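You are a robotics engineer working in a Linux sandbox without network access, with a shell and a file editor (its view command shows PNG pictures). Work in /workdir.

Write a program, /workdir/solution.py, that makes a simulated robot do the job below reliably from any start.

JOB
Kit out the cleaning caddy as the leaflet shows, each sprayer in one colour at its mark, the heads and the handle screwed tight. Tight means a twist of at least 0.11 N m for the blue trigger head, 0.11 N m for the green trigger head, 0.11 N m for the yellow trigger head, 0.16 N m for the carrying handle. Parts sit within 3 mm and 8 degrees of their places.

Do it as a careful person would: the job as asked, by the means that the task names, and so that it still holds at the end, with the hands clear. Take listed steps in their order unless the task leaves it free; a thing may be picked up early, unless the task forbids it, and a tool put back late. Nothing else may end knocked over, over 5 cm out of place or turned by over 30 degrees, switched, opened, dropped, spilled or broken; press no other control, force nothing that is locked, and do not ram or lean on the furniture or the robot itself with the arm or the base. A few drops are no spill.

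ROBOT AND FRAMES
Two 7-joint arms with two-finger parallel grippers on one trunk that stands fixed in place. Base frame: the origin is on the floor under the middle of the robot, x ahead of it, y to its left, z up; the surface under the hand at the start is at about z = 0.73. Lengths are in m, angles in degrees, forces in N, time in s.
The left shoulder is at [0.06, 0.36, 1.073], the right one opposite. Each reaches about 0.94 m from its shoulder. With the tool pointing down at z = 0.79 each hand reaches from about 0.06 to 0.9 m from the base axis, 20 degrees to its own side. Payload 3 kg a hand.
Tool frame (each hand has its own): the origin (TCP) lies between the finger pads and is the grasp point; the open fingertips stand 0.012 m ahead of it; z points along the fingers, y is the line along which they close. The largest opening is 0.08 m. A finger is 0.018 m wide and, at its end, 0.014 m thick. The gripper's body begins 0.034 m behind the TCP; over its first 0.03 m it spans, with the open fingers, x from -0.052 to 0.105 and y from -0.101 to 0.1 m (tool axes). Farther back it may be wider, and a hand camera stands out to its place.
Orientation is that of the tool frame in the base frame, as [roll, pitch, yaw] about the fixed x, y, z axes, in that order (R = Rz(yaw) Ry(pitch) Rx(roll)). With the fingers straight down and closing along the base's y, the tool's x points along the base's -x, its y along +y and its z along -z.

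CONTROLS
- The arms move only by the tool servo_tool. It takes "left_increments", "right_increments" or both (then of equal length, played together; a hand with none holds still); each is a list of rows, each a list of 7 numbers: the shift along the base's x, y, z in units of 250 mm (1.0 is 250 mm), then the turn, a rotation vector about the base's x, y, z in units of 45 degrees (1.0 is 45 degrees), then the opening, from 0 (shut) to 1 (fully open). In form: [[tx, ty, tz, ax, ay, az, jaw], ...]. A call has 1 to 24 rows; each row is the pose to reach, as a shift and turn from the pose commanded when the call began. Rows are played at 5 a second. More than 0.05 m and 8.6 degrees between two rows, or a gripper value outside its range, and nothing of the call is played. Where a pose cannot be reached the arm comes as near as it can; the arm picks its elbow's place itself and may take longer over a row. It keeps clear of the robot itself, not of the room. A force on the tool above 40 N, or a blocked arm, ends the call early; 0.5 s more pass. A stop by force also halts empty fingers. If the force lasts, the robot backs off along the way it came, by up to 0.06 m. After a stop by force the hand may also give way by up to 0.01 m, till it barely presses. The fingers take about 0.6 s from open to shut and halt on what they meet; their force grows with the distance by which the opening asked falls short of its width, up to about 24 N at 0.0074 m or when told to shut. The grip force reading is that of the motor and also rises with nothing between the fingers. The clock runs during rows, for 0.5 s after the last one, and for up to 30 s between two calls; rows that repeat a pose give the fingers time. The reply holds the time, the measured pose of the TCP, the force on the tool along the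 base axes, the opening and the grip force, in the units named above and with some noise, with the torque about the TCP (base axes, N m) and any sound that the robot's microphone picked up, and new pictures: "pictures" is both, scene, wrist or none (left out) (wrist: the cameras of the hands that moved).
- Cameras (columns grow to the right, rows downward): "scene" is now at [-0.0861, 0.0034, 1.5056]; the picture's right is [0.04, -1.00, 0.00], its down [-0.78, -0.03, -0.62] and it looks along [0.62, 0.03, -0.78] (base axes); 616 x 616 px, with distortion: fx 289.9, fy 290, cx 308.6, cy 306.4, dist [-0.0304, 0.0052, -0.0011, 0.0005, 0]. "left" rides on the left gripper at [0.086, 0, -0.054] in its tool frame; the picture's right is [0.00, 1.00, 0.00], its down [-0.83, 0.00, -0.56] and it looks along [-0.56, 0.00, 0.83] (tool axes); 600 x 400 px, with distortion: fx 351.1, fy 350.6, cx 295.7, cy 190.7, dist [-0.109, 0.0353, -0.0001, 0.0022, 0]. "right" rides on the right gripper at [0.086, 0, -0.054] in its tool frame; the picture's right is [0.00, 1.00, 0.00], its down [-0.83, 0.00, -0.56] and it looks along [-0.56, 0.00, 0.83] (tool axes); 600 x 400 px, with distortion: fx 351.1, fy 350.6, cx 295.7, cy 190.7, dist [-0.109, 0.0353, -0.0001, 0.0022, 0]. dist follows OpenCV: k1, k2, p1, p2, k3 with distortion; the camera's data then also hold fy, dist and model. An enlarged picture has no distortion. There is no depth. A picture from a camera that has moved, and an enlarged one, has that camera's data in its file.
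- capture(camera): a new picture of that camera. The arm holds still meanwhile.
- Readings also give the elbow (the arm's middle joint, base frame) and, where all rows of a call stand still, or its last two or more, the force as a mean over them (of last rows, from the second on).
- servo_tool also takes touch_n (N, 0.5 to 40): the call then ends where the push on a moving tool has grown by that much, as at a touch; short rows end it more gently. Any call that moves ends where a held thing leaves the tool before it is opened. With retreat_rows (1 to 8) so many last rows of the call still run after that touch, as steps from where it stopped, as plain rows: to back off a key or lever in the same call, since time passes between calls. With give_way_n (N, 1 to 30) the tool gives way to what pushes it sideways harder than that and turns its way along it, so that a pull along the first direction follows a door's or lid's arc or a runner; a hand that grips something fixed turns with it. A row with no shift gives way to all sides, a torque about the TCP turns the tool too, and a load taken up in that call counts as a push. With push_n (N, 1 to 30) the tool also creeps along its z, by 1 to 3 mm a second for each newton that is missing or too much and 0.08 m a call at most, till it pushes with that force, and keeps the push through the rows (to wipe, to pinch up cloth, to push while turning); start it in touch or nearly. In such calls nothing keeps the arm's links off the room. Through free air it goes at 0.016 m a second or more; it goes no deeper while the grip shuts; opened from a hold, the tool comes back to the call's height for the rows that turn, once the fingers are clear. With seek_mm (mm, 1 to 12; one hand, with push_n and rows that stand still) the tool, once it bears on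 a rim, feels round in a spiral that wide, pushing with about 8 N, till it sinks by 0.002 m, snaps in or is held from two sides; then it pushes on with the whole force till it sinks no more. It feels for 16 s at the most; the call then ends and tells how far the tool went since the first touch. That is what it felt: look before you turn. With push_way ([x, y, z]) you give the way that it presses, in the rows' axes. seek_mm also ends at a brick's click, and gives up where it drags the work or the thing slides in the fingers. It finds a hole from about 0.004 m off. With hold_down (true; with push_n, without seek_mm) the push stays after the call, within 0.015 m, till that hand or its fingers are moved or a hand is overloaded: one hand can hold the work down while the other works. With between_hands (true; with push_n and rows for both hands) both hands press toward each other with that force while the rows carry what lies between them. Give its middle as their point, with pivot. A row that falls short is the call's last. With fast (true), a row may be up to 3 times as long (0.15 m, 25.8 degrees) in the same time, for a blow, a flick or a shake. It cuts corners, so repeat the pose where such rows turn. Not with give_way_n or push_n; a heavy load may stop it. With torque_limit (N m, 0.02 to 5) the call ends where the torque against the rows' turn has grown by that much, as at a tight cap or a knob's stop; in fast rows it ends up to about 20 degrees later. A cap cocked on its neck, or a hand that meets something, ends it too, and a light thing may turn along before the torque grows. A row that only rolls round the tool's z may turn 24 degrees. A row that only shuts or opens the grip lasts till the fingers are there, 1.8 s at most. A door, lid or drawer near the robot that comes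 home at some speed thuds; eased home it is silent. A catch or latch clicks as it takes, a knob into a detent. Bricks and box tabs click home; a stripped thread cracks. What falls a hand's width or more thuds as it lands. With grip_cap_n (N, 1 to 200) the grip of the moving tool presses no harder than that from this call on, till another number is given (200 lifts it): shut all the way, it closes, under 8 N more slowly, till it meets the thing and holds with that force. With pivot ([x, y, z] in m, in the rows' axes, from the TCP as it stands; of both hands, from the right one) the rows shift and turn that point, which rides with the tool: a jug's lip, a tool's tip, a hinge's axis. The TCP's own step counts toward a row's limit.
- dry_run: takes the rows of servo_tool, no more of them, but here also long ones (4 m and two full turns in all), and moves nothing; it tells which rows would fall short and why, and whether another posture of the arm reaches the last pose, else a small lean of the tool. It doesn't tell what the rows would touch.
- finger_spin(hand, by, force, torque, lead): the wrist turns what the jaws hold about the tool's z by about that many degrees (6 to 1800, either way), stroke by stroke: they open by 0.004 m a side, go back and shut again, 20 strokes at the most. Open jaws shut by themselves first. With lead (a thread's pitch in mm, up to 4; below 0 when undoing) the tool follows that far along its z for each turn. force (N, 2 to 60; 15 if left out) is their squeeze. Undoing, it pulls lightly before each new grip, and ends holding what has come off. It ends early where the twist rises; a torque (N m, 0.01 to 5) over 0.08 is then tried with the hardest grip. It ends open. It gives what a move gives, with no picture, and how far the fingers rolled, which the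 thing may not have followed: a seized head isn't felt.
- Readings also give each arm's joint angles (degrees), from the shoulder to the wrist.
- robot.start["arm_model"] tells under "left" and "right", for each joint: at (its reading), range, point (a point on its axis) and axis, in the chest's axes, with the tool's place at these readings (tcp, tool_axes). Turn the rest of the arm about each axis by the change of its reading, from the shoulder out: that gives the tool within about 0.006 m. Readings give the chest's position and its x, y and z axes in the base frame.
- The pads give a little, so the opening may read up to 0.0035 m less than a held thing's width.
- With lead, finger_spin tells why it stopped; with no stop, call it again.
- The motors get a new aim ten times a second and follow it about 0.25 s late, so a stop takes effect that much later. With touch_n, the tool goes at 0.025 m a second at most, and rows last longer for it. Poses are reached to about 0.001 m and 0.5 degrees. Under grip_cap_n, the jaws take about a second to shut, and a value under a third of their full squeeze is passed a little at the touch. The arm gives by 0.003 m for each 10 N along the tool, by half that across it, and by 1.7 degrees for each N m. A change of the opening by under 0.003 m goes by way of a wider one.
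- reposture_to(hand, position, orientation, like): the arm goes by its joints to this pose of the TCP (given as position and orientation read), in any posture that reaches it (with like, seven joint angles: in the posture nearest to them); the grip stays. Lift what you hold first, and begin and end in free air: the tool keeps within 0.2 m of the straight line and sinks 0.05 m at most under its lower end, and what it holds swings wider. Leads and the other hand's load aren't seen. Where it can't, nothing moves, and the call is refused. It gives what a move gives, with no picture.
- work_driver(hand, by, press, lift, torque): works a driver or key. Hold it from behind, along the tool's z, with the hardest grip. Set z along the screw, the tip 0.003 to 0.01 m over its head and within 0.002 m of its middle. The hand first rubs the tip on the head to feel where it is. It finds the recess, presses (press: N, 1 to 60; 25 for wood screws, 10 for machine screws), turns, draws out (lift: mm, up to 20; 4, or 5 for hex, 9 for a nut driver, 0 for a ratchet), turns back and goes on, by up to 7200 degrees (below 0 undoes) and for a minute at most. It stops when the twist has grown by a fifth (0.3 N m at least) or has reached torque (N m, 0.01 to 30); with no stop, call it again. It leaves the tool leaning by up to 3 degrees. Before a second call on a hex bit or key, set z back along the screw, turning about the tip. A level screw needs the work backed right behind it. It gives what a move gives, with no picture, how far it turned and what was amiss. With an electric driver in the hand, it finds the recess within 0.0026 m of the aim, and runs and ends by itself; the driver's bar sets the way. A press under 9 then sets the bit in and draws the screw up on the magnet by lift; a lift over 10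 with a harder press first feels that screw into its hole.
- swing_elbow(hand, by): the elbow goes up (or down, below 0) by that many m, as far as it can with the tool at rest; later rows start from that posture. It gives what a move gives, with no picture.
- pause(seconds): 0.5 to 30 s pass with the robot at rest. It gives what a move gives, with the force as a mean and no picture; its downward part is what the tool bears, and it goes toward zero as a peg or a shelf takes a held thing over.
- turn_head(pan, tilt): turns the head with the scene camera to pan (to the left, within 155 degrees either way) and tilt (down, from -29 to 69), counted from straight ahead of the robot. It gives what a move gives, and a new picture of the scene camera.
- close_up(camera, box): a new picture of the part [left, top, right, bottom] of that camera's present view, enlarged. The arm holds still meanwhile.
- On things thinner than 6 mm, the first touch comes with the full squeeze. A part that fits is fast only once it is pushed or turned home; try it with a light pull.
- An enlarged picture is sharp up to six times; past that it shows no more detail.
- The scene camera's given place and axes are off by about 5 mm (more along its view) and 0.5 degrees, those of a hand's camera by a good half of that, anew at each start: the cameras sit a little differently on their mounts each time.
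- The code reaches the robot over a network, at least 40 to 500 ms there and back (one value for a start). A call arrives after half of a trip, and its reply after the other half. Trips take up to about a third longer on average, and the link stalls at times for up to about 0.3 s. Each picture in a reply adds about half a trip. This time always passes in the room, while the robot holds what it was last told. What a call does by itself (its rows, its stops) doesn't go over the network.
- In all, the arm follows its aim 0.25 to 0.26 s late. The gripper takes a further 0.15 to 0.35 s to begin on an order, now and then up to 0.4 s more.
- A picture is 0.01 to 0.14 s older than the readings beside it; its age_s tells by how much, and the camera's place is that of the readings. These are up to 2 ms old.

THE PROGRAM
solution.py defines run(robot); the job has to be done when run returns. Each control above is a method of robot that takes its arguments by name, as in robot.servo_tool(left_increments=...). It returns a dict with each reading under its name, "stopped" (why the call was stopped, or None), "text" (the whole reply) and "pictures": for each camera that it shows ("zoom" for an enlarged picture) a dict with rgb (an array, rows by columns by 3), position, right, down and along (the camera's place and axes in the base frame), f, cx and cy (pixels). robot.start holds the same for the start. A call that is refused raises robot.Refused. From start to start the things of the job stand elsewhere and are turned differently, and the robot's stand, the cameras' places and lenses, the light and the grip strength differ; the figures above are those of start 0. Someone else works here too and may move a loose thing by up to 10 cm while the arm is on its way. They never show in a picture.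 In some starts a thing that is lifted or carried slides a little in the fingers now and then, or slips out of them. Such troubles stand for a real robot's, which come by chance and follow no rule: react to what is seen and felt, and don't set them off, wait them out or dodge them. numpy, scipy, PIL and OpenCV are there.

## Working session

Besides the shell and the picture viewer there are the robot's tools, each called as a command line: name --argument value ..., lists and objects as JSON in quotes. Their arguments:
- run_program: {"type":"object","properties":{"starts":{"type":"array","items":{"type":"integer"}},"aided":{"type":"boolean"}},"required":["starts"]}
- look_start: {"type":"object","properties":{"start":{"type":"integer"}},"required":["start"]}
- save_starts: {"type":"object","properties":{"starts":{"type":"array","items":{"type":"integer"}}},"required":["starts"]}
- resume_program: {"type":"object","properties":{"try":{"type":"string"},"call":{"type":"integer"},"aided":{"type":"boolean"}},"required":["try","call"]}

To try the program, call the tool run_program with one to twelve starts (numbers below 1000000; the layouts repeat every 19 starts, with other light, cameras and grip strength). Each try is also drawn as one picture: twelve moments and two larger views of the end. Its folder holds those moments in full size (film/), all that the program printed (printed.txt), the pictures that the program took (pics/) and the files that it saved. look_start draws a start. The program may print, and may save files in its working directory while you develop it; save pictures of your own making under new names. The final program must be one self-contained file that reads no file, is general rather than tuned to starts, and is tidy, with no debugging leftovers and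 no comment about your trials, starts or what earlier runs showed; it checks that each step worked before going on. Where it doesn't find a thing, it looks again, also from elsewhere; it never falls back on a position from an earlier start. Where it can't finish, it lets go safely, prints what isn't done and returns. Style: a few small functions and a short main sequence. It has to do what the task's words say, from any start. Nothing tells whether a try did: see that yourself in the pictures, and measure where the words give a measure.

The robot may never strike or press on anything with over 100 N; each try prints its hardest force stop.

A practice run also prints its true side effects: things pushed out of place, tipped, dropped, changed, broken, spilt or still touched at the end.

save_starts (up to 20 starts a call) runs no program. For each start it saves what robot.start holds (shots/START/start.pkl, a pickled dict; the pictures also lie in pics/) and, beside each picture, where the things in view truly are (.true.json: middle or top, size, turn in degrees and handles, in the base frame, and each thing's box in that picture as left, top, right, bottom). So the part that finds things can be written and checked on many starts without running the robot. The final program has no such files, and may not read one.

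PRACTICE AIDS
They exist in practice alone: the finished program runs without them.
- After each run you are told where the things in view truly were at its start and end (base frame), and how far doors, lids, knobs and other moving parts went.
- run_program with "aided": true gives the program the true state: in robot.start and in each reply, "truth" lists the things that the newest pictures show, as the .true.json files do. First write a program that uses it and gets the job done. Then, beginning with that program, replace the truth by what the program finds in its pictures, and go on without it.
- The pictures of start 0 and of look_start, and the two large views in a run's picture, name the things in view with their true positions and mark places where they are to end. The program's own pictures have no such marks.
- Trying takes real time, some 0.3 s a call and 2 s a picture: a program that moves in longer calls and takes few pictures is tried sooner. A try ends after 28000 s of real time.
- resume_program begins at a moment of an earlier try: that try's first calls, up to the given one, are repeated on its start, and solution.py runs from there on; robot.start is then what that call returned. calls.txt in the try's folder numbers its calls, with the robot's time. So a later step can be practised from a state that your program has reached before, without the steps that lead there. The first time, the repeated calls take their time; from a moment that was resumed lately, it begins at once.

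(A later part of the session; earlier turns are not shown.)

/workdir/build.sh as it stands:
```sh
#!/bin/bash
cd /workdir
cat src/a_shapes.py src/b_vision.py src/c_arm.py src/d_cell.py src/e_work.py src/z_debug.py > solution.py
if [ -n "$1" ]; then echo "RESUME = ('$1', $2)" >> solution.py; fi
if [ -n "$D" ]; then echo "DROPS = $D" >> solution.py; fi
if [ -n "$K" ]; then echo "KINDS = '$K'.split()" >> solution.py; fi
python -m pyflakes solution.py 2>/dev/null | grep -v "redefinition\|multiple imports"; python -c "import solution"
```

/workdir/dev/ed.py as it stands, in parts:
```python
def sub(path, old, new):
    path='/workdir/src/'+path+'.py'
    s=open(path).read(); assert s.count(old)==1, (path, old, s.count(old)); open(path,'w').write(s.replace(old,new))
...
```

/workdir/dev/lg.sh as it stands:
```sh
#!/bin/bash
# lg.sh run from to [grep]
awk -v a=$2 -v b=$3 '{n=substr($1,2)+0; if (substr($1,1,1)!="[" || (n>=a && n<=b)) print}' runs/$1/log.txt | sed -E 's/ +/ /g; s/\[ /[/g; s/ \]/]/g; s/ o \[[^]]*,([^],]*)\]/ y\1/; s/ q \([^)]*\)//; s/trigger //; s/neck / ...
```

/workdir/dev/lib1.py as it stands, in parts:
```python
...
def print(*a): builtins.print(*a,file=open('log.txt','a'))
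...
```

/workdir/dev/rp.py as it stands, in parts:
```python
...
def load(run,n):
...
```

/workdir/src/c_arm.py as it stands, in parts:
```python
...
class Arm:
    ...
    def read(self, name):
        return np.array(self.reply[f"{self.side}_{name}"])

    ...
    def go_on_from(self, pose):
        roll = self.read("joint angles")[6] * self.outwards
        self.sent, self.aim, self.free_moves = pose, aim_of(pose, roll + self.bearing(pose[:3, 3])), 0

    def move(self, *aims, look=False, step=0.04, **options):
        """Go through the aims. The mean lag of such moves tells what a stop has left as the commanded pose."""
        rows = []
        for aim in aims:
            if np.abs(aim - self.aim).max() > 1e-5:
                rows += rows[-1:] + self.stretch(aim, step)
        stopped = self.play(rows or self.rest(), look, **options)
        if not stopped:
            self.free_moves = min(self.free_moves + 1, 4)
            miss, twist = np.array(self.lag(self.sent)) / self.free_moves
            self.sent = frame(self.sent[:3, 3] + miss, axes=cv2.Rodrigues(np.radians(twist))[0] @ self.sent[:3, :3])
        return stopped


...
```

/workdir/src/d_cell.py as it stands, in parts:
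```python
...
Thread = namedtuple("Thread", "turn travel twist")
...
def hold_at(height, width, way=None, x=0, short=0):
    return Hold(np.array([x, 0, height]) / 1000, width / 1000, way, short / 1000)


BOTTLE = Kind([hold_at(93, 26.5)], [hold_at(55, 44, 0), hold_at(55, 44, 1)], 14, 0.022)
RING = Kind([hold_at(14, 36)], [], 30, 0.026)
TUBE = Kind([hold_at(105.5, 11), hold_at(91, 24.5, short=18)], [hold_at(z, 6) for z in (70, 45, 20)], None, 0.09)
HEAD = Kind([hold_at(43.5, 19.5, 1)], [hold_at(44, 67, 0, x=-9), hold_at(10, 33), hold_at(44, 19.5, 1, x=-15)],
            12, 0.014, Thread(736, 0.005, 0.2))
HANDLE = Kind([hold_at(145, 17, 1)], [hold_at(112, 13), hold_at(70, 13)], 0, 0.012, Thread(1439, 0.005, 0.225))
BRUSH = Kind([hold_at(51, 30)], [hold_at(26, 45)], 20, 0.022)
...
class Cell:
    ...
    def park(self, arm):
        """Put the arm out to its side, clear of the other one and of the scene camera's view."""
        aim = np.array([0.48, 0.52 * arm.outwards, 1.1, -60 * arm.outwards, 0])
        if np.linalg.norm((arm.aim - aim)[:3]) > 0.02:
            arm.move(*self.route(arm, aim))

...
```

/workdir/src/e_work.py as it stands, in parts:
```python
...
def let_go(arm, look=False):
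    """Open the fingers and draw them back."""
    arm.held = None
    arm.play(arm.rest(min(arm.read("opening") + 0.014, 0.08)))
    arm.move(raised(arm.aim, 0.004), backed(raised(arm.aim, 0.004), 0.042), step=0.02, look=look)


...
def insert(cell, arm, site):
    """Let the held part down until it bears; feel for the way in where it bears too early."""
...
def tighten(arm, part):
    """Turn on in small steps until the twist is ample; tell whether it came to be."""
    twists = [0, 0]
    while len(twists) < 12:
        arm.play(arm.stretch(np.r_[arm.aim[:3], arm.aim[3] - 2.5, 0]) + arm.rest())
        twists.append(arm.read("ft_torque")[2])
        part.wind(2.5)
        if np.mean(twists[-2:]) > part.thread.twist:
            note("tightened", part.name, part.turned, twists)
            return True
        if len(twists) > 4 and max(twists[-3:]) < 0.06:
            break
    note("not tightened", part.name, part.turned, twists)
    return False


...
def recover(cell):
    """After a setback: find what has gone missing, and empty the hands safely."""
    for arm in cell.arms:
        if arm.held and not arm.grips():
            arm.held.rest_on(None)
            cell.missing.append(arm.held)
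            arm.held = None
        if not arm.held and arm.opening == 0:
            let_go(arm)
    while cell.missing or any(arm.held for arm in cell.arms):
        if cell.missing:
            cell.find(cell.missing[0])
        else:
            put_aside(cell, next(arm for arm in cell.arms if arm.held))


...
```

```bash
cd /workdir; python - <<'E'
import pickle,numpy as np
np.set_printoptions(precision=3,suppress=True,linewidth=200)
for n in (95,96,97,98):
    r=pickle.load(open(f'runs/022_start201/call{n:04d}.pkl','rb')); print(n, r['text'][:900] if n==96 else '', r['left_joint angles'], r['left_elbow'], r['left_position'], r['left_orientation'])
    if n==96: print(np.array(r['args'][1]['left_increments']))
for n in (59,60,61):
    r=pickle.load(open(f'runs/022_start204/call{n:04d}.pkl','rb')); print(n, r['stopped'], r['left_joint angles'], r['left_elbow'], r['left_position'], r['left_orientation'], r['left_force'])
st=pickle.load(open('runs/022_start204/call0000.pkl','rb')); print(st['arm_model']['left']['range'])
E
W=230 bash dev/lg.sh 022_start204 57 70
```

```text
95  [156.4, -47.0, -111.9, 112.6, -52.3, 59.3, 9.0] [0.322, 0.3888, 1.2651] [0.5375, -0.0002, 0.9039] [-180.0, -0.3, 119.5]
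96 clock: 304.4
left_position: [0.3422, -0.1079, 0.8804]
left_orientation: [179.9, 0.1, 98.3]
left_force: [-1.1, -0.8, 0.4]
left_ft_torque: [0.02, -0.03, 0.0]
left_opening: 0.0358
left_grasp_force: 0.1
left_joint angles: [163.6, -86.1, -89.8, 121.5, -86.6, 88.1, 23.4]
left_elbow: [0.3859, 0.3675, 1.0959]
left hand out of reach, approached as far as the arm can: row 6 (row 6: joint 1 at its end (1 is at the shoulder); short by 0.004 m and 0.0 degrees)
right_position: [0.4792, -0.5194, 1.1022]
right_orientation: [-179.9, -0.2, -119.8]
right_force: [0.0, -0.3, 0.2]
right_ft_torque: [0.01, -0.02, 0.02]
right_opening: 0.0249
right_grasp_force: 0.0
right_joint angles: [-1.4, -19.5, -17.7, 133.8, -6.6, 65.0, -75.6]
right_elbow: [0.0288, -0.3832, 1.3985]
left joints allow a turn about the tool's z of: [230.0, -90.0]
chest position: [-0.0004, -0.0001, 1.0731]
chest axes: [[1.0, 0.0, 0.0001], [0.0, 1 [163.6, -86.1, -89.8, 121.5, -86.6, 88.1, 23.4] [0.3859, 0.3675, 1.0959] [0.3422, -0.1079, 0.8804] [179.9, 0.1, 98.3]
[[-0.134 -0.071 -0.016 -0.002 -0.001 -0.083  0.444]
 [-0.266 -0.146 -0.031 -0.003 -0.001 -0.161  0.444]
 [-0.399 -0.22  -0.046 -0.003 -0.001 -0.239  0.444]
 [-0.532 -0.295 -0.061 -0.004 -0.002 -0.318  0.444]
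 [-0.665 -0.369 -0.076 -0.004 -0.002 -0.396  0.444]
 [-0.798 -0.444 -0.091 -0.005 -0.002 -0.474  0.444]
 [-0.931 -0.518 -0.106 -0.005 -0.002 -0.552  0.444]
 [-1.064 -0.593 -0.121 -0.006 -0.002 -0.63   0.444]
 [-1.197 -0.667 -0.136 -0.007 -0.002 -0.709  0.444]
 [-1.197 -0.667 -0.136 -0.007 -0.002 -0.709  0.444]
 [-1.197 -0.667 -0.239 -0.007 -0.002 -0.709  0.444]
 [-1.197 -0.667 -0.342 -0.007 -0.002 -0.709  0.444]
 [-1.197 -0.667 -0.342 -0.007 -0.002 -0.709  0.444]]
97  [163.6, -50.0, -90.2, 119.3, -53.5, 72.9, 13.6] [0.3161, 0.349, 1.2758] [0.326, -0.1178, 0.9913] [180.0, -1.4, 97.0]
98  [163.8, -51.8, -90.1, 120.1, -55.9, 72.3, 14.9] [0.3198, 0.3497, 1.2671] [0.3228, -0.1202, 0.9848] [179.8, -0.5, 96.6]
59 None [50.6, 13.3, -5.8, 157.0, 7.6, 9.8, -127.6] [0.1635, 0.2497, 1.3593] [0.3432, 0.0964, 0.7906] [179.9, -0.1, 14.9] [0.0, -0.7, -0.4]
60 stopped in row 12 (left hand): the force on the tool passed its limit at 40 N (the readings are from after the stop); the commanded pose is now the measured one [46.5, 23.5, -1.0, 154.2, 9.3, 2.2, -128.7] [0.2001, 0.2159, 1.3291] [0.3416, 0.0944, 0.7425] [179.9, -0.1, 15.0] [0.8, 0.0, 0.8]
61 None [46.5, 23.5, -1.0, 154.2, 9.2, 2.2, -128.6] [0.2001, 0.2159, 1.3291] [0.3413, 0.0944, 0.7424] [-180.0, -0.1, 15.0] [0.3, -0.7, 0.0]
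[[-164.0, 164.0], [-99.0, 99.0], [-164.0, 164.0], [6.0, 174.0], [-164.0, 164.0], [-33.0, 179.0], [-209.0, 119.0]]
[57 183] L 2 p [0.5697,0.0255,0.8309] y15.3 F [-0.9,0.6,-0.1] w 50.6 
[58 185] L 6 p [0.5692,0.0244,0.8772] y15.4 F [0.5,-0.1,0.3] w 50.6 
[58 185] fit caddy q0.85 d [0.3 -0.4 0.] 
[58 185] fit blue ring q0.90 d [0.5 -0.3 -0.1] 
[58 185] settled blue ring 0.90 [0.48 -0.33 -0.07] 2.24 0.01
[58 185] fit blue ring q0.74 d [0.6 -0.3 -0.] 
[58 185] ADVANCE
[58 185] plan yellow ring left 1.05 0.04 [0.34 0.09 0.74 -165.1 0.] [0.57 -0.17 0.83 -163.67 0.] 0.00 0.00 yellow bottle
[59 190] L 11 p [0.3432,0.0964,0.7906] y14.9 F [0.0,-0.7,-0.4] w 51.8 
[59 190] fit yellow ring q0.81 d [-0.9 0.3 0.] 
[59 190] shows caddy 0.00
[60 194] L 12 t6 p [0.3416,0.0944,0.7425] y15.0 F [0.8,0.0,0.8] w 51.8 12 (left hand): the force on the tool passed its limit at 40 N (t 
[60 194] fit yellow ring q0.75 d [-0.1 0.2 0.] 
[60 194] fit yellow ring q0.76 d [0.2 0.2 0.] 
[60 194] fit yellow ring q0.75 d [0.2 0.3 0.] 
[61 196] L 2 p [0.3413,0.0944,0.7424] y15.0 F [0.3,-0.7,0.0] w 36.9 
[62 200] L 16 p [0.5732,-0.1697,0.8908] y16.5 F [-0.7,-0.2,0.2] w 36.9 
[62 200] fit yellow ring q0.88 d [-0.8 -0.1 -0.] 
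[62 200] fit yellow ring q0.88 d [-0.3 0. 0.3] 
[62 200] fit caddy q0.83 d [0.4 0.4 0.] 
[62 200] fit yellow bottle q0.87 d [-0.2 0.8 0.] 
[63 202] L 6 t5 p [0.5717,-0.1751,0.86] y16.0 F [-0.4,-0.2,-0.5] w 36.9 
[63 202] fit yellow ring q0.86 d [-0. 0.1 0.] 
[63 202] fit yellow ring q0.90 d [0.4 0.3 0.3] 
[63 202] fit caddy q0.74 d [-0.4 0.3 0.] 
[63 202] fit caddy q0.75 d [-0.2 0. 0.] 
[63 202] fit caddy q0.76 d [-0.1 0.1 0.] 
[63 202] fit yellow bottle q0.93 d [-0.1 -0.1 0.] 
[64 204] L 9 t4 p [0.5727,-0.1751,0.8542] y16.0 F [-0.3,-0.1,1.6] w 36.9 5 (left hand): the force on the tool changed by as much as was as 
[64 204] miss yellow ring [0.35 -2.52 25.8]
[65 221] L 2 {'push_n': 6, 'seek_mm': 3} p [0.5726,-0.1731,0.8541] y15.4 F [-1.2,-1.1,5.8] w 36.8 (the left tool went since the first touch: [-0.0003, 0.0024, -0.0001])
[65 221] miss yellow ring [0.2 -0.5 25.7]
[66 221] fit yellow ring q0.73 d [0.1 0.1 -0.] 
[66 221] fit yellow ring q0.76 d [-0.5 -0.1 -0.5] 
[66 221] fit yellow ring q0.89 d [-0. -0.1 0.2] 
[66 221] miss yellow ring [0.23 -0.49 26.52]
[67 222] L 2 p [0.5714,-0.171,0.8656] y15.9 F [-0.9,-0.2,1.2] w 36.8 
[67 222] fit yellow ring q0.90 d [0.1 0.2 -0.] 
[67 222] fit yellow ring q0.90 d [0.2 0.2 0.1] 
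[67 222] fit caddy q0.82 d [-0.1 0. 0.] 
[67 222] fit yellow bottle q0.96 d [-1.2 0.3 0.] 
[68 224] L 5 t5 p [0.571,-0.1733,0.8604] y15.9 F [-0.4,0.0,0.1] w 36.8 
[68 224] fit yellow ring q0.91 d [-0. -0.2 0.] 
[68 224] fit yellow ring q0.90 d [-0.2 -0.2 -0.2] 
[68 224] fit caddy q0.78 d [-0.2 -0.2 0.] 
[68 224] fit caddy q0.77 d [-0.2 -0.1 0.] 
[68 224] fit caddy q0.76 d [-0.1 0.1 0.] 
[68 224] fit yellow bottle q0.93 d [-0. 0. 0.] 
[69 227] L 9 t4 p [0.5711,-0.1733,0.8293] y15.4 F [0.0,-0.1,-0.3] w 36.8 9 (left hand): the force on the tool changed by as much as was as 
[69 227] miss yellow ring [1. -0.65 1.8]
[69 227] miss yellow ring [1. -0.65 1.8]
[69 227] miss yellow ring [1. -0.65 1.8]
[70 228] L 2 p [0.572,-0.1732,0.8294] y15.4 F [0.6,0.6,-0.1] w 50.8 
```

```bash
cd /workdir; python - <<'E'
import glob,re,numpy as np
zs=[]
for f in sorted(glob.glob('runs/02[0-2]*/log.txt')+glob.glob('runs/019*/log.txt')):
    L=open(f).read().split('\n'); mx={'L':0,'R':0}; ring=False; first={}
    for l in L:
        if '] plan ' in l: ring='ring' in l
        m=re.match(r'\[(\d+) \d+\] ([LR]) .*p \[([^]]*)\].* q \(([^)]*)\)',l)
        if m:
            q=[int(x) for x in m[4].split()]; mx[m[2]]=max(mx[m[2]],abs(q[0]))
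            if abs(q[0])>100: first.setdefault(m[2],m[1])
            if ring and "'touch_n': 6" in l: zs.append(float(m[3].split(',')[2]))
    print(f[5:-8],mx,first)
print(np.round((np.array(zs)-0.744)*1000,1))
E
```

```text
019_start14 {'L': 90, 'R': 65} {}
019_start15 {'L': 51, 'R': 109} {'R': '91'}
019_start16 {'L': 64, 'R': 73} {}
019_start17 {'L': 58, 'R': 58} {}
019_start18 {'L': 93, 'R': 62} {}
019_start2 {'L': 120, 'R': 69} {'L': '240'}
020_start100 {'L': 138, 'R': 66} {'L': '74'}
020_start101 {'L': 94, 'R': 153} {'R': '226'}
020_start102 {'L': 47, 'R': 63} {}
020_start103 {'L': 35, 'R': 103} {'R': '146'}
021_start104 {'L': 63, 'R': 104} {'R': '109'}
021_start105 {'L': 63, 'R': 47} {}
021_start106 {'L': 163, 'R': 137} {'L': '63', 'R': '127'}
021_start107 {'L': 60, 'R': 65} {}
021_start108 {'L': 62, 'R': 53} {}
021_start109 {'L': 103, 'R': 140} {'L': '32', 'R': '111'}
021_start110 {'L': 70, 'R': 41} {}
021_start111 {'L': 65, 'R': 45} {}
022_start200 {'L': 64, 'R': 66} {}
022_start201 {'L': 163, 'R': 157} {'L': '88', 'R': '194'}
022_start202 {'L': 57, 'R': 64} {}
022_start203 {'L': 67, 'R': 85} {}
022_start204 {'L': 67, 'R': 78} {}
022_start205 {'L': 51, 'R': 155} {'R': '94'}
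[ 0.2 -0.5 -0.5 -0.7  0.6 -0.8 -0.4  0.1  0.1  0.6  0.3 -1.  -0.3  0.
  2.9  1.3  0.6  4.8  0.6 -0.5  0.8 -0.2 -0.5  2.  -0.1  1.2  2.4  0.2
 -1.1  0.9 -0.2 -0.2 -0.2  1.7  0.   0.3  0.5 -0.3 -0.4 -0.4 -0.1 -0.1
  0.   0.7  1.2  0.3 -0.2  0.7 -0.4  0.6  3.  -0.6  0.8 -0.5 -0.2 -0.3
 -0.3  0.   0.3  1.9 -1.5  2.5 -0.4  1.6  0.3]
```

```bash
cd /workdir; cat dev/ed.py; python - <<'E'
import sys; sys.path.insert(0,'dev')
from ed import *
sub('c_arm','''    def move(self, *aims,''','''    def unwind(self):
        """Bring the joints back to their plain posture, leaving the hand where it is."""
        try:
            self.reply = self.robot.reposture_to(
                hand=self.side, position=self.read("position").tolist(), orientation=self.read("orientation").tolist(),
                like=[0, 0, 0, 120, 0, 60, self.read("joint angles")[6].item()])
        except self.robot.Refused:
            return
        self.go_on_from(self.pose)

    def move(self, *aims,''')
sub('e_work','''            let_go(arm)
    while cell.missing or''','''            let_go(arm)
        if abs(arm.read("joint angles")[0]) > 100:
            cell.park(arm)
            arm.unwind()
    while cell.missing or''')
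sub('d_cell','hold_at(14, 36)','hold_at(14.5, 36)')
sub('d_cell','Thread(736, 0.005, 0.2)','Thread(735, 0.005, 0.2)')
sub('d_cell','Thread(1439, 0.005, 0.225)','Thread(1438, 0.005, 0.225)')
sub('e_work','''        if np.mean(twists[-2:]) > part.thread.twist:''','''        if np.mean(twists[-2:]) > part.thread.twist * (1 if part.turned > part.thread.turn - 1.5 else 1.6):''')
sub('e_work','''until the twist is ample; tell''','''until the twist is ample, if possible with the part square; tell''')
E
grep -n "def sub" -A8 dev/ed.py | head -20; grep -h "^\[1[89]. .*push_n" runs/022_start202/log.txt | sed -E 's/.*(Tz [-0-9.]+).*/\1/' | tr '\n' ' '; ls runs/022_start201/state*
```

```text
def sub(path, old, new):
    path='/workdir/src/'+path+'.py'
    s=open(path).read(); assert s.count(old)==1, (path, old, s.count(old)); open(path,'w').write(s.replace(old,new))
def between(path, a, b, new):
    path='/workdir/src/'+path+'.py'
    s=open(path).read(); i=s.index(a); j=s.index(b,i+1) if b else len(s); open(path,'w').write(s[:i]+new+s[j:])
1:def sub(path, old, new):
2-    path='/workdir/src/'+path+'.py'
3-    s=open(path).read(); assert s.count(old)==1, (path, old, s.count(old)); open(path,'w').write(s.replace(old,new))
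4-def between(path, a, b, new):
5-    path='/workdir/src/'+path+'.py'
6-    s=open(path).read(); i=s.index(a); j=s.index(b,i+1) if b else len(s); open(path,'w').write(s[:i]+new+s[j:])
Tz 0.02 Tz 0.03 Tz -0.02 runs/022_start201/state0018.pkl
runs/022_start201/state0026.pkl
runs/022_start201/state0035.pkl
runs/022_start201/state0045.pkl
runs/022_start201/state0053.pkl
runs/022_start201/state0061.pkl
runs/022_start201/state0070.pkl
runs/022_start201/state0078.pkl
runs/022_start201/state0086.pkl
runs/022_start201/state0095.pkl
runs/022_start201/state0096.pkl
runs/022_start201/state0097.pkl
runs/022_start201/state0098.pkl
runs/022_start201/state0126.pkl
runs/022_start201/state0155.pkl
runs/022_start201/state0185.pkl
runs/022_start201/state0216.pkl
runs/022_start201/state0225.pkl
runs/022_start201/state0233.pkl
```

```bash
cd /workdir; ./build.sh 022_start201 95; tail -2 solution.py; sed -n 94,98p runs/022_start201/calls.txt | cut -c1-150
```

```text
KINDS = ["bottle", "ring", "tube", "head", "handle", "brush", "pumice", "funnel"]
RESUME = ('022_start201', 95)
94 299.8 s servo_tool
95 301.7 s servo_tool
96 304.4 s servo_tool
97 307.0 s servo_tool
98 308.4 s servo_tool
```

resume_program --try "022_start201" --call 95 --aided true

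```text
start 201: the program ran to its end; ended at 308 s after 2 calls; force stops 0; side effects: none; picture: runs/023_start201/film.png
truly, at the start (base frame, m): cleaning caddy middle [0.471, -0.085, 0.751], turned 30.0 degrees; blue-banded bottle middle [0.561, 0.181, 0.782], turned 2.0 degrees; blue neck ring middle [0.351, 0.306, 0.734], turned -85.0 degrees; dip tube middle [0.48, 0.244, 0.797], turned -91.0 degrees; green-banded bottle middle [0.261, 0.172, 0.782], turned 92.0 degrees; green neck ring middle [0.32, 0.125, 0.734], turned -87.0 degrees; dip tube middle [0.479, 0.194, 0.797], turned -91.0 degrees; yellow-banded bottle middle [0.587, 0.275, 0.782], turned -28.0 degrees; yellow neck ring middle [0.259, 0.107, 0.734], turned 151.0 degrees; dip tube middle [0.479, 0.144, 0.797], turned -91.0 degrees; pumice block middle [0.638, -0.447, 0.748], turned 11.0 degrees; round scrubbing brush middle [0.434, -0.273, 0.76], turned 89.0 degrees; small orange funnel middle [0.42, -0.451, 0.759], turned 94.0 degrees; blue trigger head middle [0.332, -0.365, 0.756], turned 159.0 degrees; green trigger head middle [0.286, -0.468, 0.756], turned -8.0 degrees; yellow trigger head middle [0.239, -0.159, 0.756], turned -93.0 degrees
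truly, at the end (base frame, m): cleaning caddy middle [0.471, -0.085, 0.751], turned 30.0 degrees; blue-banded bottle middle [0.364, -0.101, 0.79], turned 30.0 degrees; blue neck ring middle [0.364, -0.101, 0.82], turned -73.0 degrees; dip tube middle [0.537, 0.0, 0.803], turned -91.0 degrees; green-banded bottle middle [0.45, -0.051, 0.79], turned 120.0 degrees; green neck ring middle [0.45, -0.051, 0.82], turned -87.0 degrees; dip tube middle [0.451, -0.05, 0.803], turned -91.0 degrees; yellow-banded bottle middle [0.538, 0.0, 0.79], turned -61.0 degrees; yellow neck ring middle [0.538, -0.001, 0.82], turned 149.0 degrees; dip tube middle [0.364, -0.101, 0.803], turned -90.0 degrees; pumice block middle [0.638, -0.447, 0.748], turned 11.0 degrees; round scrubbing brush middle [0.434, -0.273, 0.76], turned 89.0 degrees; small orange funnel middle [0.42, -0.451, 0.759], turned 94.0 degrees; blue trigger head middle [0.332, -0.365, 0.756], turned 159.0 degrees; green trigger head middle [0.286, -0.468, 0.756], turned -8.0 degrees; yellow trigger head middle [0.239, -0.159, 0.756], turned -93.0 degrees
 line 1731, in advance
    fetch(cell, plan)
    ~~~~~^^^^^^^^^^^^
  File "solution.py", line 1628, in fetch
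    take(cell, plan)
    ~~~~^^^^^^^^^^^^
  File "solution.py", line 1485, in take
    cell.travel(arm, backed(aim(), 0.045), look=True)
    ~~~~~~~~~~~^^^^^^^^^^^^^^^^^^^^^^^^^^^^^^^^^^^^^^
  File "solution.py", line 1903, in _travel2
    _S["rng"] = np.random.default_rng(int(abs(self.robot.start["pictures"]["scene"]["f"]) * 1e4) + int(abs(self.robot.start["left_position"][0]) * 1e4))
                                              ~~~~~~~~~~~~~~~~~~~~~~~~~~~~^^^^^^^^^
KeyError: 'scene'
```

```bash
cd /workdir; sed -i 's/int(abs(self.robot.start\["pictures"\]\["scene"\]\["f"\]) \* 1e4)/int(abs(self.robot.start["pictures"].get("scene", dict(f=1))["f"]) * 1e4)/' src/z_debug.py; cut -c1-200 runs/023_start201/log.txt | head -8; python - <<'E'
import pickle
r=pickle.load(open('/workdir/runs/023_start201/call0097.pkl','rb')); print(r['text'][:1200])
E
./build.sh 022_start201 95
```

```text
[95 0] ADVANCE
[96 306] L 14  p [0.4779,0.5216,1.0982] o [-180.0,0.3,119.8] F [0.1,0.2,0.6] Tz 0.01 w 24.7 q (62 -59 -63 130 -50 87 -41)  
[97 308] plan yellow trigger head left 1.57 0.02 [  0.24  -0.17   0.77 -92.39   0.  ] [ 0.54  0.    0.88 44.2   0.  ] 0.00 0.00 yellow bottle
[97 308] Traceback (most recent call last):
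  File "solution.py", line 1896, in run
    try: _run(_Spy(robot))
         ~~~~^^^^^^^^^^^^^
  File "solution.py", line 1811, in run
clock: 308.3
left_position: [0.4777, 0.5212, 1.0982]
left_orientation: [179.9, 0.1, 119.9]
left_force: [-0.1, 0.4, -0.4]
left_ft_torque: [-0.01, -0.02, -0.01]
left_opening: 0.0247
left_grasp_force: 0.1
left_joint angles: [13.1, -21.9, -31.3, 134.2, -12.2, 65.1, -71.2]
left_elbow: [0.0169, 0.4133, 1.3911]
right_position: [0.4792, -0.5192, 1.1025]
right_orientation: [-179.9, -0.2, -119.8]
right_force: [0.1, 0.1, 0.6]
right_ft_torque: [-0.01, -0.02, -0.01]
right_opening: 0.0247
right_grasp_force: 0.0
right_joint angles: [-1.4, -19.5, -17.7, 133.7, -6.6, 65.0, -75.6]
right_elbow: [0.0249, -0.3851, 1.4017]
chest position: [-0.0002, 0.0, 1.0731]
chest axes: [[1.0, -0.0001, 0.0], [0.0001, 1.0, 0.0], [0.0, 0.0, 1.0]]
head pan, tilt: [-11.0, 58.3]
```

resume_program --try "022_start201" --call 95 --aided true

```text
start 201: the program ran to its end; ended at 725 s after 139 calls; force stops 0; side effects: none; picture: runs/024_start201/film.png
truly, at the start (base frame, m): cleaning caddy middle [0.471, -0.085, 0.751], turned 30.0 degrees; blue-banded bottle middle [0.561, 0.181, 0.782], turned 2.0 degrees; blue neck ring middle [0.351, 0.306, 0.734], turned -85.0 degrees; dip tube middle [0.48, 0.244, 0.797], turned -91.0 degrees; green-banded bottle middle [0.261, 0.172, 0.782], turned 92.0 degrees; green neck ring middle [0.32, 0.125, 0.734], turned -87.0 degrees; dip tube middle [0.479, 0.194, 0.797], turned -91.0 degrees; yellow-banded bottle middle [0.587, 0.275, 0.782], turned -28.0 degrees; yellow neck ring middle [0.259, 0.107, 0.734], turned 151.0 degrees; dip tube middle [0.479, 0.144, 0.797], turned -91.0 degrees; pumice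 block middle [0.638, -0.447, 0.748], turned 11.0 degrees; round scrubbing brush middle [0.434, -0.273, 0.76], turned 89.0 degrees; small orange funnel middle [0.42, -0.451, 0.759], turned 94.0 degrees; blue trigger head middle [0.332, -0.365, 0.756], turned 159.0 degrees; green trigger head middle [0.286, -0.468, 0.756], turned -8.0 degrees; yellow trigger head middle [0.239, -0.159, 0.756], turned -93.0 degrees
truly, at the end (base frame, m): cleaning caddy middle [0.469, -0.087, 0.751], turned 29.0 degrees; blue-banded bottle middle [0.363, -0.101, 0.79], turned 27.0 degrees; blue neck ring middle [0.362, -0.101, 0.82], turned -77.0 degrees; dip tube middle [0.538, -0.002, 0.803], turned -102.0 degrees; green-banded bottle middle [0.45, -0.052, 0.79], turned 116.0 degrees; green neck ring middle [0.449, -0.051, 0.82], turned -90.0 degrees; dip tube middle [0.45, -0.051, 0.803], turned -94.0 degrees; yellow-banded bottle middle [0.537, -0.003, 0.79], turned -64.0 degrees; yellow neck ring middle [0.537, -0.003, 0.82], turned 145.0 degrees; dip tube middle [0.362, -0.101, 0.803], turned -94.0 degrees; pumice block middle [0.401, -0.17, 0.756], turned 30.0 degrees; round scrubbing brush middle [0.584, -0.067, 0.768], turned 179.0 degrees; small orange funnel middle [0.535, -0.103, 0.789], turned 120.0 degrees; blue trigger head middle [0.355, -0.105, 0.854], turned 31.0 degrees; green trigger head middle [0.442, -0.056, 0.854], turned 28.0 degrees; yellow trigger head middle [0.529, -0.007, 0.854], turned 29.0 degrees
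```

```bash
cd /workdir; grep -E "tightened|settled (.*head|handle)|SETBACK|cpu|\] plan" runs/024_start201/log.txt | cut -c1-170; D=4 ./build.sh
```

```text
[97 308] plan yellow trigger head left 1.57 0.02 [  0.24  -0.17   0.77 -92.39   0.  ] [ 0.54  0.    0.88 44.2   0.  ] 0.00 0.00 yellow bottle
[116 368] tightened yellow trigger head 736.16 (0 0 0.15 0.19 0.30)
[118 372] settled yellow trigger head 0.91 [-0.04 -0.55  0.28] 0.27 0.16
[118 372] plan green trigger head right 5.53 0.02 [ 0.29 -0.47  0.78 -8.67 24.  ] [ 0.45 -0.05  0.88 44.73 24.  ] 0.00 0.00 green bottle
[127 399] settled green trigger head 0.93 [-0.24 -0.11  0.75] 0.59 -0.02
[144 450] tightened green trigger head 736.79 (0 0 0.14 0.19 0.29)
[146 453] settled green trigger head 0.90 [0.13 0.56 0.19] 0.46 -0.81
[146 453] plan blue trigger head right 5.13 0.02 [  0.32  -0.36   0.78 158.64 -12.  ] [  0.36  -0.1    0.88  44.77 -12.  ] 0.00 0.00 blue bottle
[155 481] settled blue trigger head 0.91 [-0.25  1.04  1.39] 0.35 0.13
[171 530] tightened blue trigger head 734.95 (0 0 0.18 0.23)
[173 533] settled blue trigger head 0.88 [0.2  0.32 0.26] 0.22 1.53
[173 533] plan handle right 0.72 0.02 [  0.48  -0.36   0.88 -43.32   0.  ] [ 0.48 -0.11  0.91 27.72  0.  ] 0.00 0.00 caddy
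[205 634] tightened handle 1438.46 (0 0 0.17 0.20 0.17 0.19 0.22 0.29 0.25)
[207 638] settled handle 0.77 [ 0.25  0.19 -0.14] 0.11 -179.13
[207 638] plan brush right 1.99 0.03 [  0.43  -0.27   0.78  74.61 -12.  ] [  0.59  -0.07   0.79 164.25 -12.  ] 0.00 0.00 caddy
[216 666] plan pumice right 6.11 0.06 [  0.64  -0.45   0.77 100.5  -34.  ] [  0.4   -0.17   0.78 119.33 -34.  ] 0.00 0.00 caddy
[224 691] plan funnel right 7.47 0.01 [  0.42  -0.45   0.78 123.19 -44.  ] [  0.54  -0.1    0.81 149.35 -44.  ] 0.00 0.00 caddy
[234 725] cpu 17.01
```

run_program --starts '[300,301,302,303,304,305]' --aided true

```text
start 300: the program ran to its end; ended at 1390 s after 402 calls; force stops 0; side effects: none; picture: runs/025_start300/film.png
truly, at the start (base frame, m): cleaning caddy middle [0.467, -0.018, 0.751], turned -160.0 degrees; blue-banded bottle middle [0.543, 0.167, 0.782], turned 74.0 degrees; blue neck ring middle [0.403, 0.323, 0.734], turned 180.0 degrees; dip tube middle [0.54, 0.35, 0.797], turned -90.0 degrees; green-banded bottle middle [0.368, 0.526, 0.782], turned 105.0 degrees; green neck ring middle [0.341, 0.2, 0.734], turned -41.0 degrees; dip tube middle [0.54, 0.3, 0.797], turned -90.0 degrees; yellow-banded bottle middle [0.416, 0.233, 0.782], turned -133.0 degrees; yellow neck ring middle [0.679, 0.237, 0.734], turned -59.0 degrees; dip tube middle [0.54, 0.25, 0.797], turned -90.0 degrees; pumice block middle [0.481, -0.33, 0.748], turned -156.0 degrees; round scrubbing brush middle [0.49, -0.207, 0.76], turned -129.0 degrees; small orange funnel middle [0.66, -0.387, 0.759], turned -7.0 degrees; blue trigger head middle [0.302, -0.332, 0.756], turned 50.0 degrees; green trigger head middle [0.432, -0.42, 0.756], turned -30.0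 degrees; yellow trigger head middle [0.371, -0.217, 0.756], turned 100.0 degrees
truly, at the end (base frame, m): cleaning caddy middle [0.466, -0.019, 0.751], turned -160.0 degrees; blue-banded bottle middle [0.574, -0.022, 0.79], turned 17.0 degrees; blue neck ring middle [0.574, -0.022, 0.82], turned 175.0 degrees; dip tube middle [0.386, -0.091, 0.803], turned -88.0 degrees; green-banded bottle middle [0.48, -0.056, 0.79], turned 108.0 degrees; green neck ring middle [0.48, -0.056, 0.82], turned -51.0 degrees; yellow-banded bottle middle [0.386, -0.091, 0.79], turned -163.0 degrees; yellow neck ring middle [0.386, -0.091, 0.82], turned -68.0 degrees; pumice block middle [0.561, -0.208, 0.747], turned 148.0 degrees; round scrubbing brush middle [0.35, -0.019, 0.768], turned -19.0 degrees; small orange funnel middle [0.403, 0.009, 0.789], turned -19.0 degrees; blue trigger head middle [0.582, -0.019, 0.854], turned -160.0 degrees; green trigger head middle [0.488, -0.053, 0.854], turned -161.0 degrees; yellow trigger head middle [0.394, -0.088, 0.854], turned -159.0 degrees; carrying handle middle [0.458, 0.005, 0.838], turned 20.0 degrees; tube rack middle [0.541, 0.333, 0.783], turned -90.0 degrees
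Setback: test drop.
Setback: test drop.
Setback: the arm fell short.
Setback: test drop.
Setback: the handle has moved.
Setback: the handle has moved.
Setback: the handle has moved.
Setback: the handle could not be grasped.
Setback: test drop.
Setback: the pumice could not be grasped.
Setback: the pumice could not be grasped.
Stopped: there is no room to grasp the pumice. Not done: pumice.

start 301: the program ran to its end; ended at 382 s after 109 calls; force stops 0; side effects: none; picture: runs/025_start301/film.png
truly, at the start (base frame, m): cleaning caddy middle [0.586, -0.078, 0.751], turned -66.0 degrees; blue-banded bottle middle [0.36, 0.168, 0.782], turned 109.0 degrees; blue neck ring middle [0.404, 0.008, 0.734], turned -169.0 degrees; dip tube middle [0.64, 0.25, 0.797], turned -90.0 degrees; green-banded bottle middle [0.527, 0.342, 0.782], turned -96.0 degrees; green neck ring middle [0.39, -0.091, 0.734], turned -95.0 degrees; dip tube middle [0.64, 0.2, 0.797], turned -90.0 degrees; yellow-banded bottle middle [0.48, 0.192, 0.782], turned -28.0 degrees; yellow neck ring middle [0.387, 0.257, 0.734], turned 132.0 degrees; dip tube middle [0.64, 0.15, 0.797], turned -90.0 degrees; pumice block middle [0.601, -0.458, 0.748], turned -180.0 degrees; round scrubbing brush middle [0.758, -0.465, 0.76], turned -100.0 degrees; small orange funnel middle [0.572, -0.297, 0.759], turned -9.0 degrees; blue trigger head middle [0.514, -0.36, 0.756], turned 0.0 degrees; green trigger head middle [0.409, -0.449, 0.756], turned -135.0 degrees; yellow trigger head middle [0.365, -0.187, 0.756], turned 84.0 degrees
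truly, at the end (base frame, m): cleaning caddy middle [0.586, -0.078, 0.751], turned -66.0 degrees; blue-banded bottle middle [0.582, 0.03, 0.79], turned 114.0 degrees; blue neck ring middle [0.582, 0.03, 0.82], turned -173.0 degrees; dip tube middle [0.64, 0.25, 0.797], turned -90.0 degrees; green-banded bottle middle [0.623, -0.061, 0.79], turned -156.0 degrees; green neck ring middle [0.623, -0.061, 0.82], turned -92.0 degrees; dip tube middle [0.75, -0.044, 0.738], turned 7.0 degrees; yellow-banded bottle middle [0.664, -0.152, 0.79], turned -66.0 degrees; yellow neck ring middle [0.664, -0.152, 0.82], turned 126.0 degrees; dip tube middle [0.582, 0.03, 0.803], turned -95.0 degrees; pumice block middle [0.601, -0.458, 0.748], turned -180.0 degrees; round scrubbing brush middle [0.758, -0.465, 0.76], turned -100.0 degrees; small orange funnel middle [0.572, -0.297, 0.759], turned -9.0 degrees; blue trigger head middle [0.514, -0.36, 0.756], turned 0.0 degrees; green trigger head middle [0.409, -0.449, 0.756], turned -135.0 degrees; yellow trigger head middle [0.365, -0.187, 0.756], turned 84.0 degrees
Setback: test drop.
Setback: test drop.
Stopped: there is no room to grasp the dip tube of the green bottle. Not done: dip tube of the green bottle, dip tube of the yellow bottle, blue trigger head, green trigger head, yellow trigger head, handle, brush, pumice, funnel.

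start 302: the program ran to its end; ended at 1448 s after 444 calls; force stops 0; side effects: none; picture: runs/025_start302/film.png
truly, at the start (base frame, m): cleaning caddy middle [0.445, -0.054, 0.751], turned 108.0 degrees; blue-banded bottle middle [0.337, 0.396, 0.782], turned -116.0 degrees; blue neck ring middle [0.457, 0.246, 0.734], turned 136.0 degrees; dip tube middle [0.582, 0.289, 0.797], turned -88.0 degrees; green-banded bottle middle [0.674, 0.175, 0.782], turned -153.0 degrees; green neck ring middle [0.355, 0.244, 0.734], turned -86.0 degrees; dip tube middle [0.584, 0.239, 0.797], turned -88.0 degrees; yellow-banded bottle middle [0.636, 0.057, 0.782], turned -41.0 degrees; yellow neck ring middle [0.342, 0.171, 0.734], turned -69.0 degrees; dip tube middle [0.586, 0.189, 0.797], turned -88.0 degrees; pumice block middle [0.623, -0.323, 0.748], turned 27.0 degrees; round scrubbing brush middle [0.531, -0.287, 0.76], turned -41.0 degrees; small orange funnel middle [0.708, -0.421, 0.759], turned -46.0 degrees; blue trigger head middle [0.412, -0.373, 0.756], turned -14.0 degrees; green trigger head middle [0.348, -0.457, 0.756], turned -153.0 degrees; yellow trigger head middle [0.423, -0.297, 0.756], turned -158.0 degrees
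truly, at the end (base frame, m): cleaning caddy middle [0.446, -0.054, 0.751], turned 108.0 degrees; blue-banded bottle middle [0.439, -0.162, 0.79], turned -75.0 degrees; blue neck ring middle [0.439, -0.162, 0.82], turned 126.0 degrees; green-banded bottle middle [0.408, -0.067, 0.79], turned -165.0 degrees; green neck ring middle [0.408, -0.067, 0.82], turned -88.0 degrees; dip tube middle [0.408, -0.067, 0.803], turned 180.0 degrees; yellow-banded bottle middle [0.377, 0.028, 0.79], turned -75.0 degrees; yellow neck ring middle [0.377, 0.028, 0.82], turned -68.0 degrees; dip tube middle [0.439, -0.162, 0.803], turned -90.0 degrees; pumice block middle [0.515, -0.137, 0.756], turned -72.0 degrees; round scrubbing brush middle [0.449, 0.061, 0.768], turned -6.0 degrees; small orange funnel middle [0.475, 0.008, 0.789], turned 108.0 degrees; blue trigger head middle [0.442, -0.17, 0.854], turned 108.0 degrees; green trigger head middle [0.41, -0.075, 0.854], turned 107.0 degrees; yellow trigger head middle [0.379, 0.02, 0.854], turned 107.0 degrees; carrying handle middle [0.47, -0.047, 0.838], turned -72.0 degrees
Setback: the blue bottle is gone from its place.
Setback: test drop.
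Setback: test drop.
Setback: the caddy is gone from its place.
Setback: test drop.
Setback: test drop.

start 303: the program ran to its end; ended at 781 s after 217 calls; force stops 0; side effects: none; picture: runs/025_start303/film.png
truly, at the start (base frame, m): cleaning caddy middle [0.439, -0.086, 0.751], turned -85.0 degrees; blue-banded bottle middle [0.614, 0.002, 0.782], turned 65.0 degrees; blue neck ring middle [0.392, 0.229, 0.734], turned -75.0 degrees; dip tube middle [0.496, 0.287, 0.797], turned -74.0 degrees; green-banded bottle middle [0.343, 0.167, 0.782], turned 83.0 degrees; green neck ring middle [0.303, 0.265, 0.734], turned -155.0 degrees; dip tube middle [0.51, 0.239, 0.797], turned -74.0 degrees; yellow-banded bottle middle [0.286, -0.084, 0.782], turned 161.0 degrees; yellow neck ring middle [0.294, 0.044, 0.734], turned 128.0 degrees; dip tube middle [0.523, 0.191, 0.797], turned -74.0 degrees; pumice block middle [0.437, -0.402, 0.748], turned -119.0 degrees; round scrubbing brush middle [0.657, -0.481, 0.76], turned 31.0 degrees; small orange funnel middle [0.528, -0.426, 0.759], turned 18.0 degrees; blue trigger head middle [0.276, -0.299, 0.756], turned 10.0 degrees; green trigger head middle [0.359, -0.396, 0.756], turned 94.0 degrees; yellow trigger head middle [0.447, -0.316, 0.756], turned 152.0 degrees
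truly, at the end (base frame, m): cleaning caddy middle [0.439, -0.086, 0.751], turned -85.0 degrees; blue-banded bottle middle [0.47, 0.017, 0.79], turned 95.0 degrees; blue neck ring middle [0.47, 0.017, 0.82], turned -71.0 degrees; dip tube middle [0.496, 0.287, 0.797], turned -74.0 degrees; green-banded bottle middle [0.478, -0.082, 0.79], turned 95.0 degrees; green neck ring middle [0.478, -0.082, 0.82], turned -147.0 degrees; dip tube middle [0.51, 0.239, 0.797], turned -74.0 degrees; yellow-banded bottle middle [0.487, -0.182, 0.79], turned -175.0 degrees; yellow neck ring middle [0.486, -0.182, 0.82], turned 131.0 degrees; dip tube middle [0.476, 0.121, 0.738], turned -159.0 degrees; pumice block middle [0.437, -0.402, 0.748], turned -119.0 degrees; round scrubbing brush middle [0.657, -0.481, 0.76], turned 31.0 degrees; small orange funnel middle [0.528, -0.426, 0.759], turned 18.0 degrees; blue trigger head middle [0.276, -0.299, 0.756], turned 10.0 degrees; green trigger head middle [0.359, -0.396, 0.756], turned 94.0 degrees; yellow trigger head middle [0.447, -0.316, 0.756], turned 152.0 degrees
Setback: test drop.
Setback: the dip tube of the blue bottle has slipped out.
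Setback: the dip tube of the blue bottle has moved.
Setback: the dip tube of the blue bottle has moved.
Setback: the dip tube of the blue bottle has moved.
Setback: the dip tube of the blue bottle has moved.
Setback: the dip tube of the blue bottle has moved.
Setback: the dip tube of the blue bottle has moved.
Setback: the dip tube of the blue bottle has moved.
Setback: the dip tube of the blue bottle has moved.
Stopped: too many setbacks. Not done: dip tube of the blue bottle, dip tube of the green bottle, dip tube of the yellow bottle, blue trigger head, green trigger head, yellow trigger head, handle, brush, pumice, funnel.

start 304: the program ran to its end; ended at 1047 s after 264 calls; force stops 0; side effects: none; picture: runs/025_start304/film.png
truly, at the start (base frame, m): cleaning caddy middle [0.585, -0.007, 0.751], turned -90.0 degrees; blue-banded bottle middle [0.698, 0.273, 0.782], turned -62.0 degrees; blue neck ring middle [0.463, 0.136, 0.734], turned 171.0 degrees; dip tube middle [0.558, 0.411, 0.797], turned -87.0 degrees; green-banded bottle middle [0.445, 0.044, 0.782], turned -3.0 degrees; green neck ring middle [0.433, 0.343, 0.734], turned 123.0 degrees; dip tube middle [0.561, 0.361, 0.797], turned -87.0 degrees; yellow-banded bottle middle [0.534, 0.205, 0.782], turned -99.0 degrees; yellow neck ring middle [0.375, 0.012, 0.734], turned 56.0 degrees; dip tube middle [0.563, 0.311, 0.797], turned -87.0 degrees; pumice block middle [0.596, -0.364, 0.748], turned 96.0 degrees; round scrubbing brush middle [0.727, -0.059, 0.76], turned 53.0 degrees; small orange funnel middle [0.44, -0.086, 0.759], turned -18.0 degrees; blue trigger head middle [0.441, -0.269, 0.756], turned -82.0 degrees; green trigger head middle [0.524, -0.42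, 0.756], turned -71.0 degrees; yellow trigger head middle [0.528, -0.291, 0.756], turned -58.0 degrees
truly, at the end (base frame, m): cleaning caddy middle [0.585, -0.007, 0.751], turned -90.0 degrees; blue-banded bottle middle [0.626, 0.092, 0.79], turned -90.0 degrees; blue neck ring middle [0.626, 0.092, 0.82], turned 167.0 degrees; dip tube middle [0.566, 0.127, 0.765], turned 157.0 degrees; green-banded bottle middle [0.624, -0.007, 0.79], turned 0.0 degrees; green neck ring middle [0.623, -0.007, 0.82], turned 121.0 degrees; dip tube middle [0.625, -0.007, 0.803], turned -91.0 degrees; yellow-banded bottle middle [0.623, -0.108, 0.79], turned 0.0 degrees; yellow neck ring middle [0.623, -0.108, 0.82], turned 57.0 degrees; dip tube middle [0.626, 0.092, 0.803], turned -90.0 degrees; pumice block middle [0.596, -0.364, 0.748], turned 96.0 degrees; round scrubbing brush middle [0.727, -0.059, 0.76], turned 53.0 degrees; small orange funnel middle [0.44, -0.086, 0.759], turned -18.0 degrees; blue trigger head middle [0.441, -0.269, 0.756], turned -82.0 degrees; green trigger head middle [0.524, -0.42, 0.756], turned -71.0 degrees; yellow trigger head middle [0.528, -0.291, 0.756], turned -58.0 degrees
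Setback: test drop.
Setback: test drop.
Stopped: the dip tube of the yellow bottle cannot be brought to its place. Not done: dip tube of the yellow bottle, blue trigger head, green trigger head, yellow trigger head, handle, brush, pumice, funnel.

start 305: the program ran to its end; ended at 924 s after 290 calls; force stops 0; side effects: none; picture: runs/025_start305/film.png
truly, at the start (base frame, m): cleaning caddy middle [0.439, 0.038, 0.751], turned -6.0 degrees; blue-banded bottle middle [0.602, 0.206, 0.782], turned 107.0 degrees; blue neck ring middle [0.324, 0.37, 0.734], turned -81.0 degrees; dip tube middle [0.63, 0.467, 0.797], turned -118.0 degrees; green-banded bottle middle [0.395, 0.4, 0.782], turned 131.0 degrees; green neck ring middle [0.387, 0.192, 0.734], turned -138.0 degrees; dip tube middle [0.606, 0.423, 0.797], turned -118.0 degrees; yellow-banded bottle middle [0.398, 0.3, 0.782], turned 2.0 degrees; yellow neck ring middle [0.477, 0.174, 0.734], turned 62.0 degrees; dip tube middle [0.582, 0.379, 0.797], turned -118.0 degrees; pumice block middle [0.577, -0.155, 0.748], turned -90.0 degrees; round scrubbing brush middle [0.597, -0.276, 0.76], turned 79.0 degrees; small orange funnel middle [0.492, -0.313, 0.759], turned -177.0 degrees; blue trigger head middle [0.49, -0.135, 0.756], turned -29.0 degrees; green trigger head middle [0.343, -0.309, 0.756], turned -159.0 degrees; yellow trigger head middle [0.362, -0.118, 0.756], turned -165.0 degrees
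truly, at the end (base frame, m): cleaning caddy middle [0.439, 0.036, 0.751], turned -6.0 degrees; blue-banded bottle middle [0.343, 0.087, 0.79], turned 82.0 degrees; blue neck ring middle [0.343, 0.087, 0.82], turned -74.0 degrees; green-banded bottle middle [0.443, 0.076, 0.79], turned 81.0 degrees; green neck ring middle [0.443, 0.076, 0.82], turned -139.0 degrees; dip tube middle [0.443, 0.076, 0.803], turned -113.0 degrees; yellow-banded bottle middle [0.542, 0.066, 0.79], turned 81.0 degrees; yellow neck ring middle [0.543, 0.066, 0.82], turned 51.0 degrees; dip tube middle [0.344, 0.086, 0.803], turned -113.0 degrees; pumice block middle [0.335, 0.008, 0.756], turned -6.0 degrees; round scrubbing brush middle [0.545, -0.014, 0.768], turned 154.0 degrees; small orange funnel middle [0.484, -0.015, 0.789], turned 180.0 degrees; blue trigger head middle [0.335, 0.088, 0.854], turned -6.0 degrees; green trigger head middle [0.434, 0.077, 0.854], turned -5.0 degrees; yellow trigger head middle [0.534, 0.066, 0.854], turned -6.0 degrees; carrying handle middle [0.436, 0.012, 0.838], turned -5.0 degrees
Setback: test drop.
Setback: test drop.
Setback: the handle has moved.
Setback: test drop.
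Setback: test drop.
```

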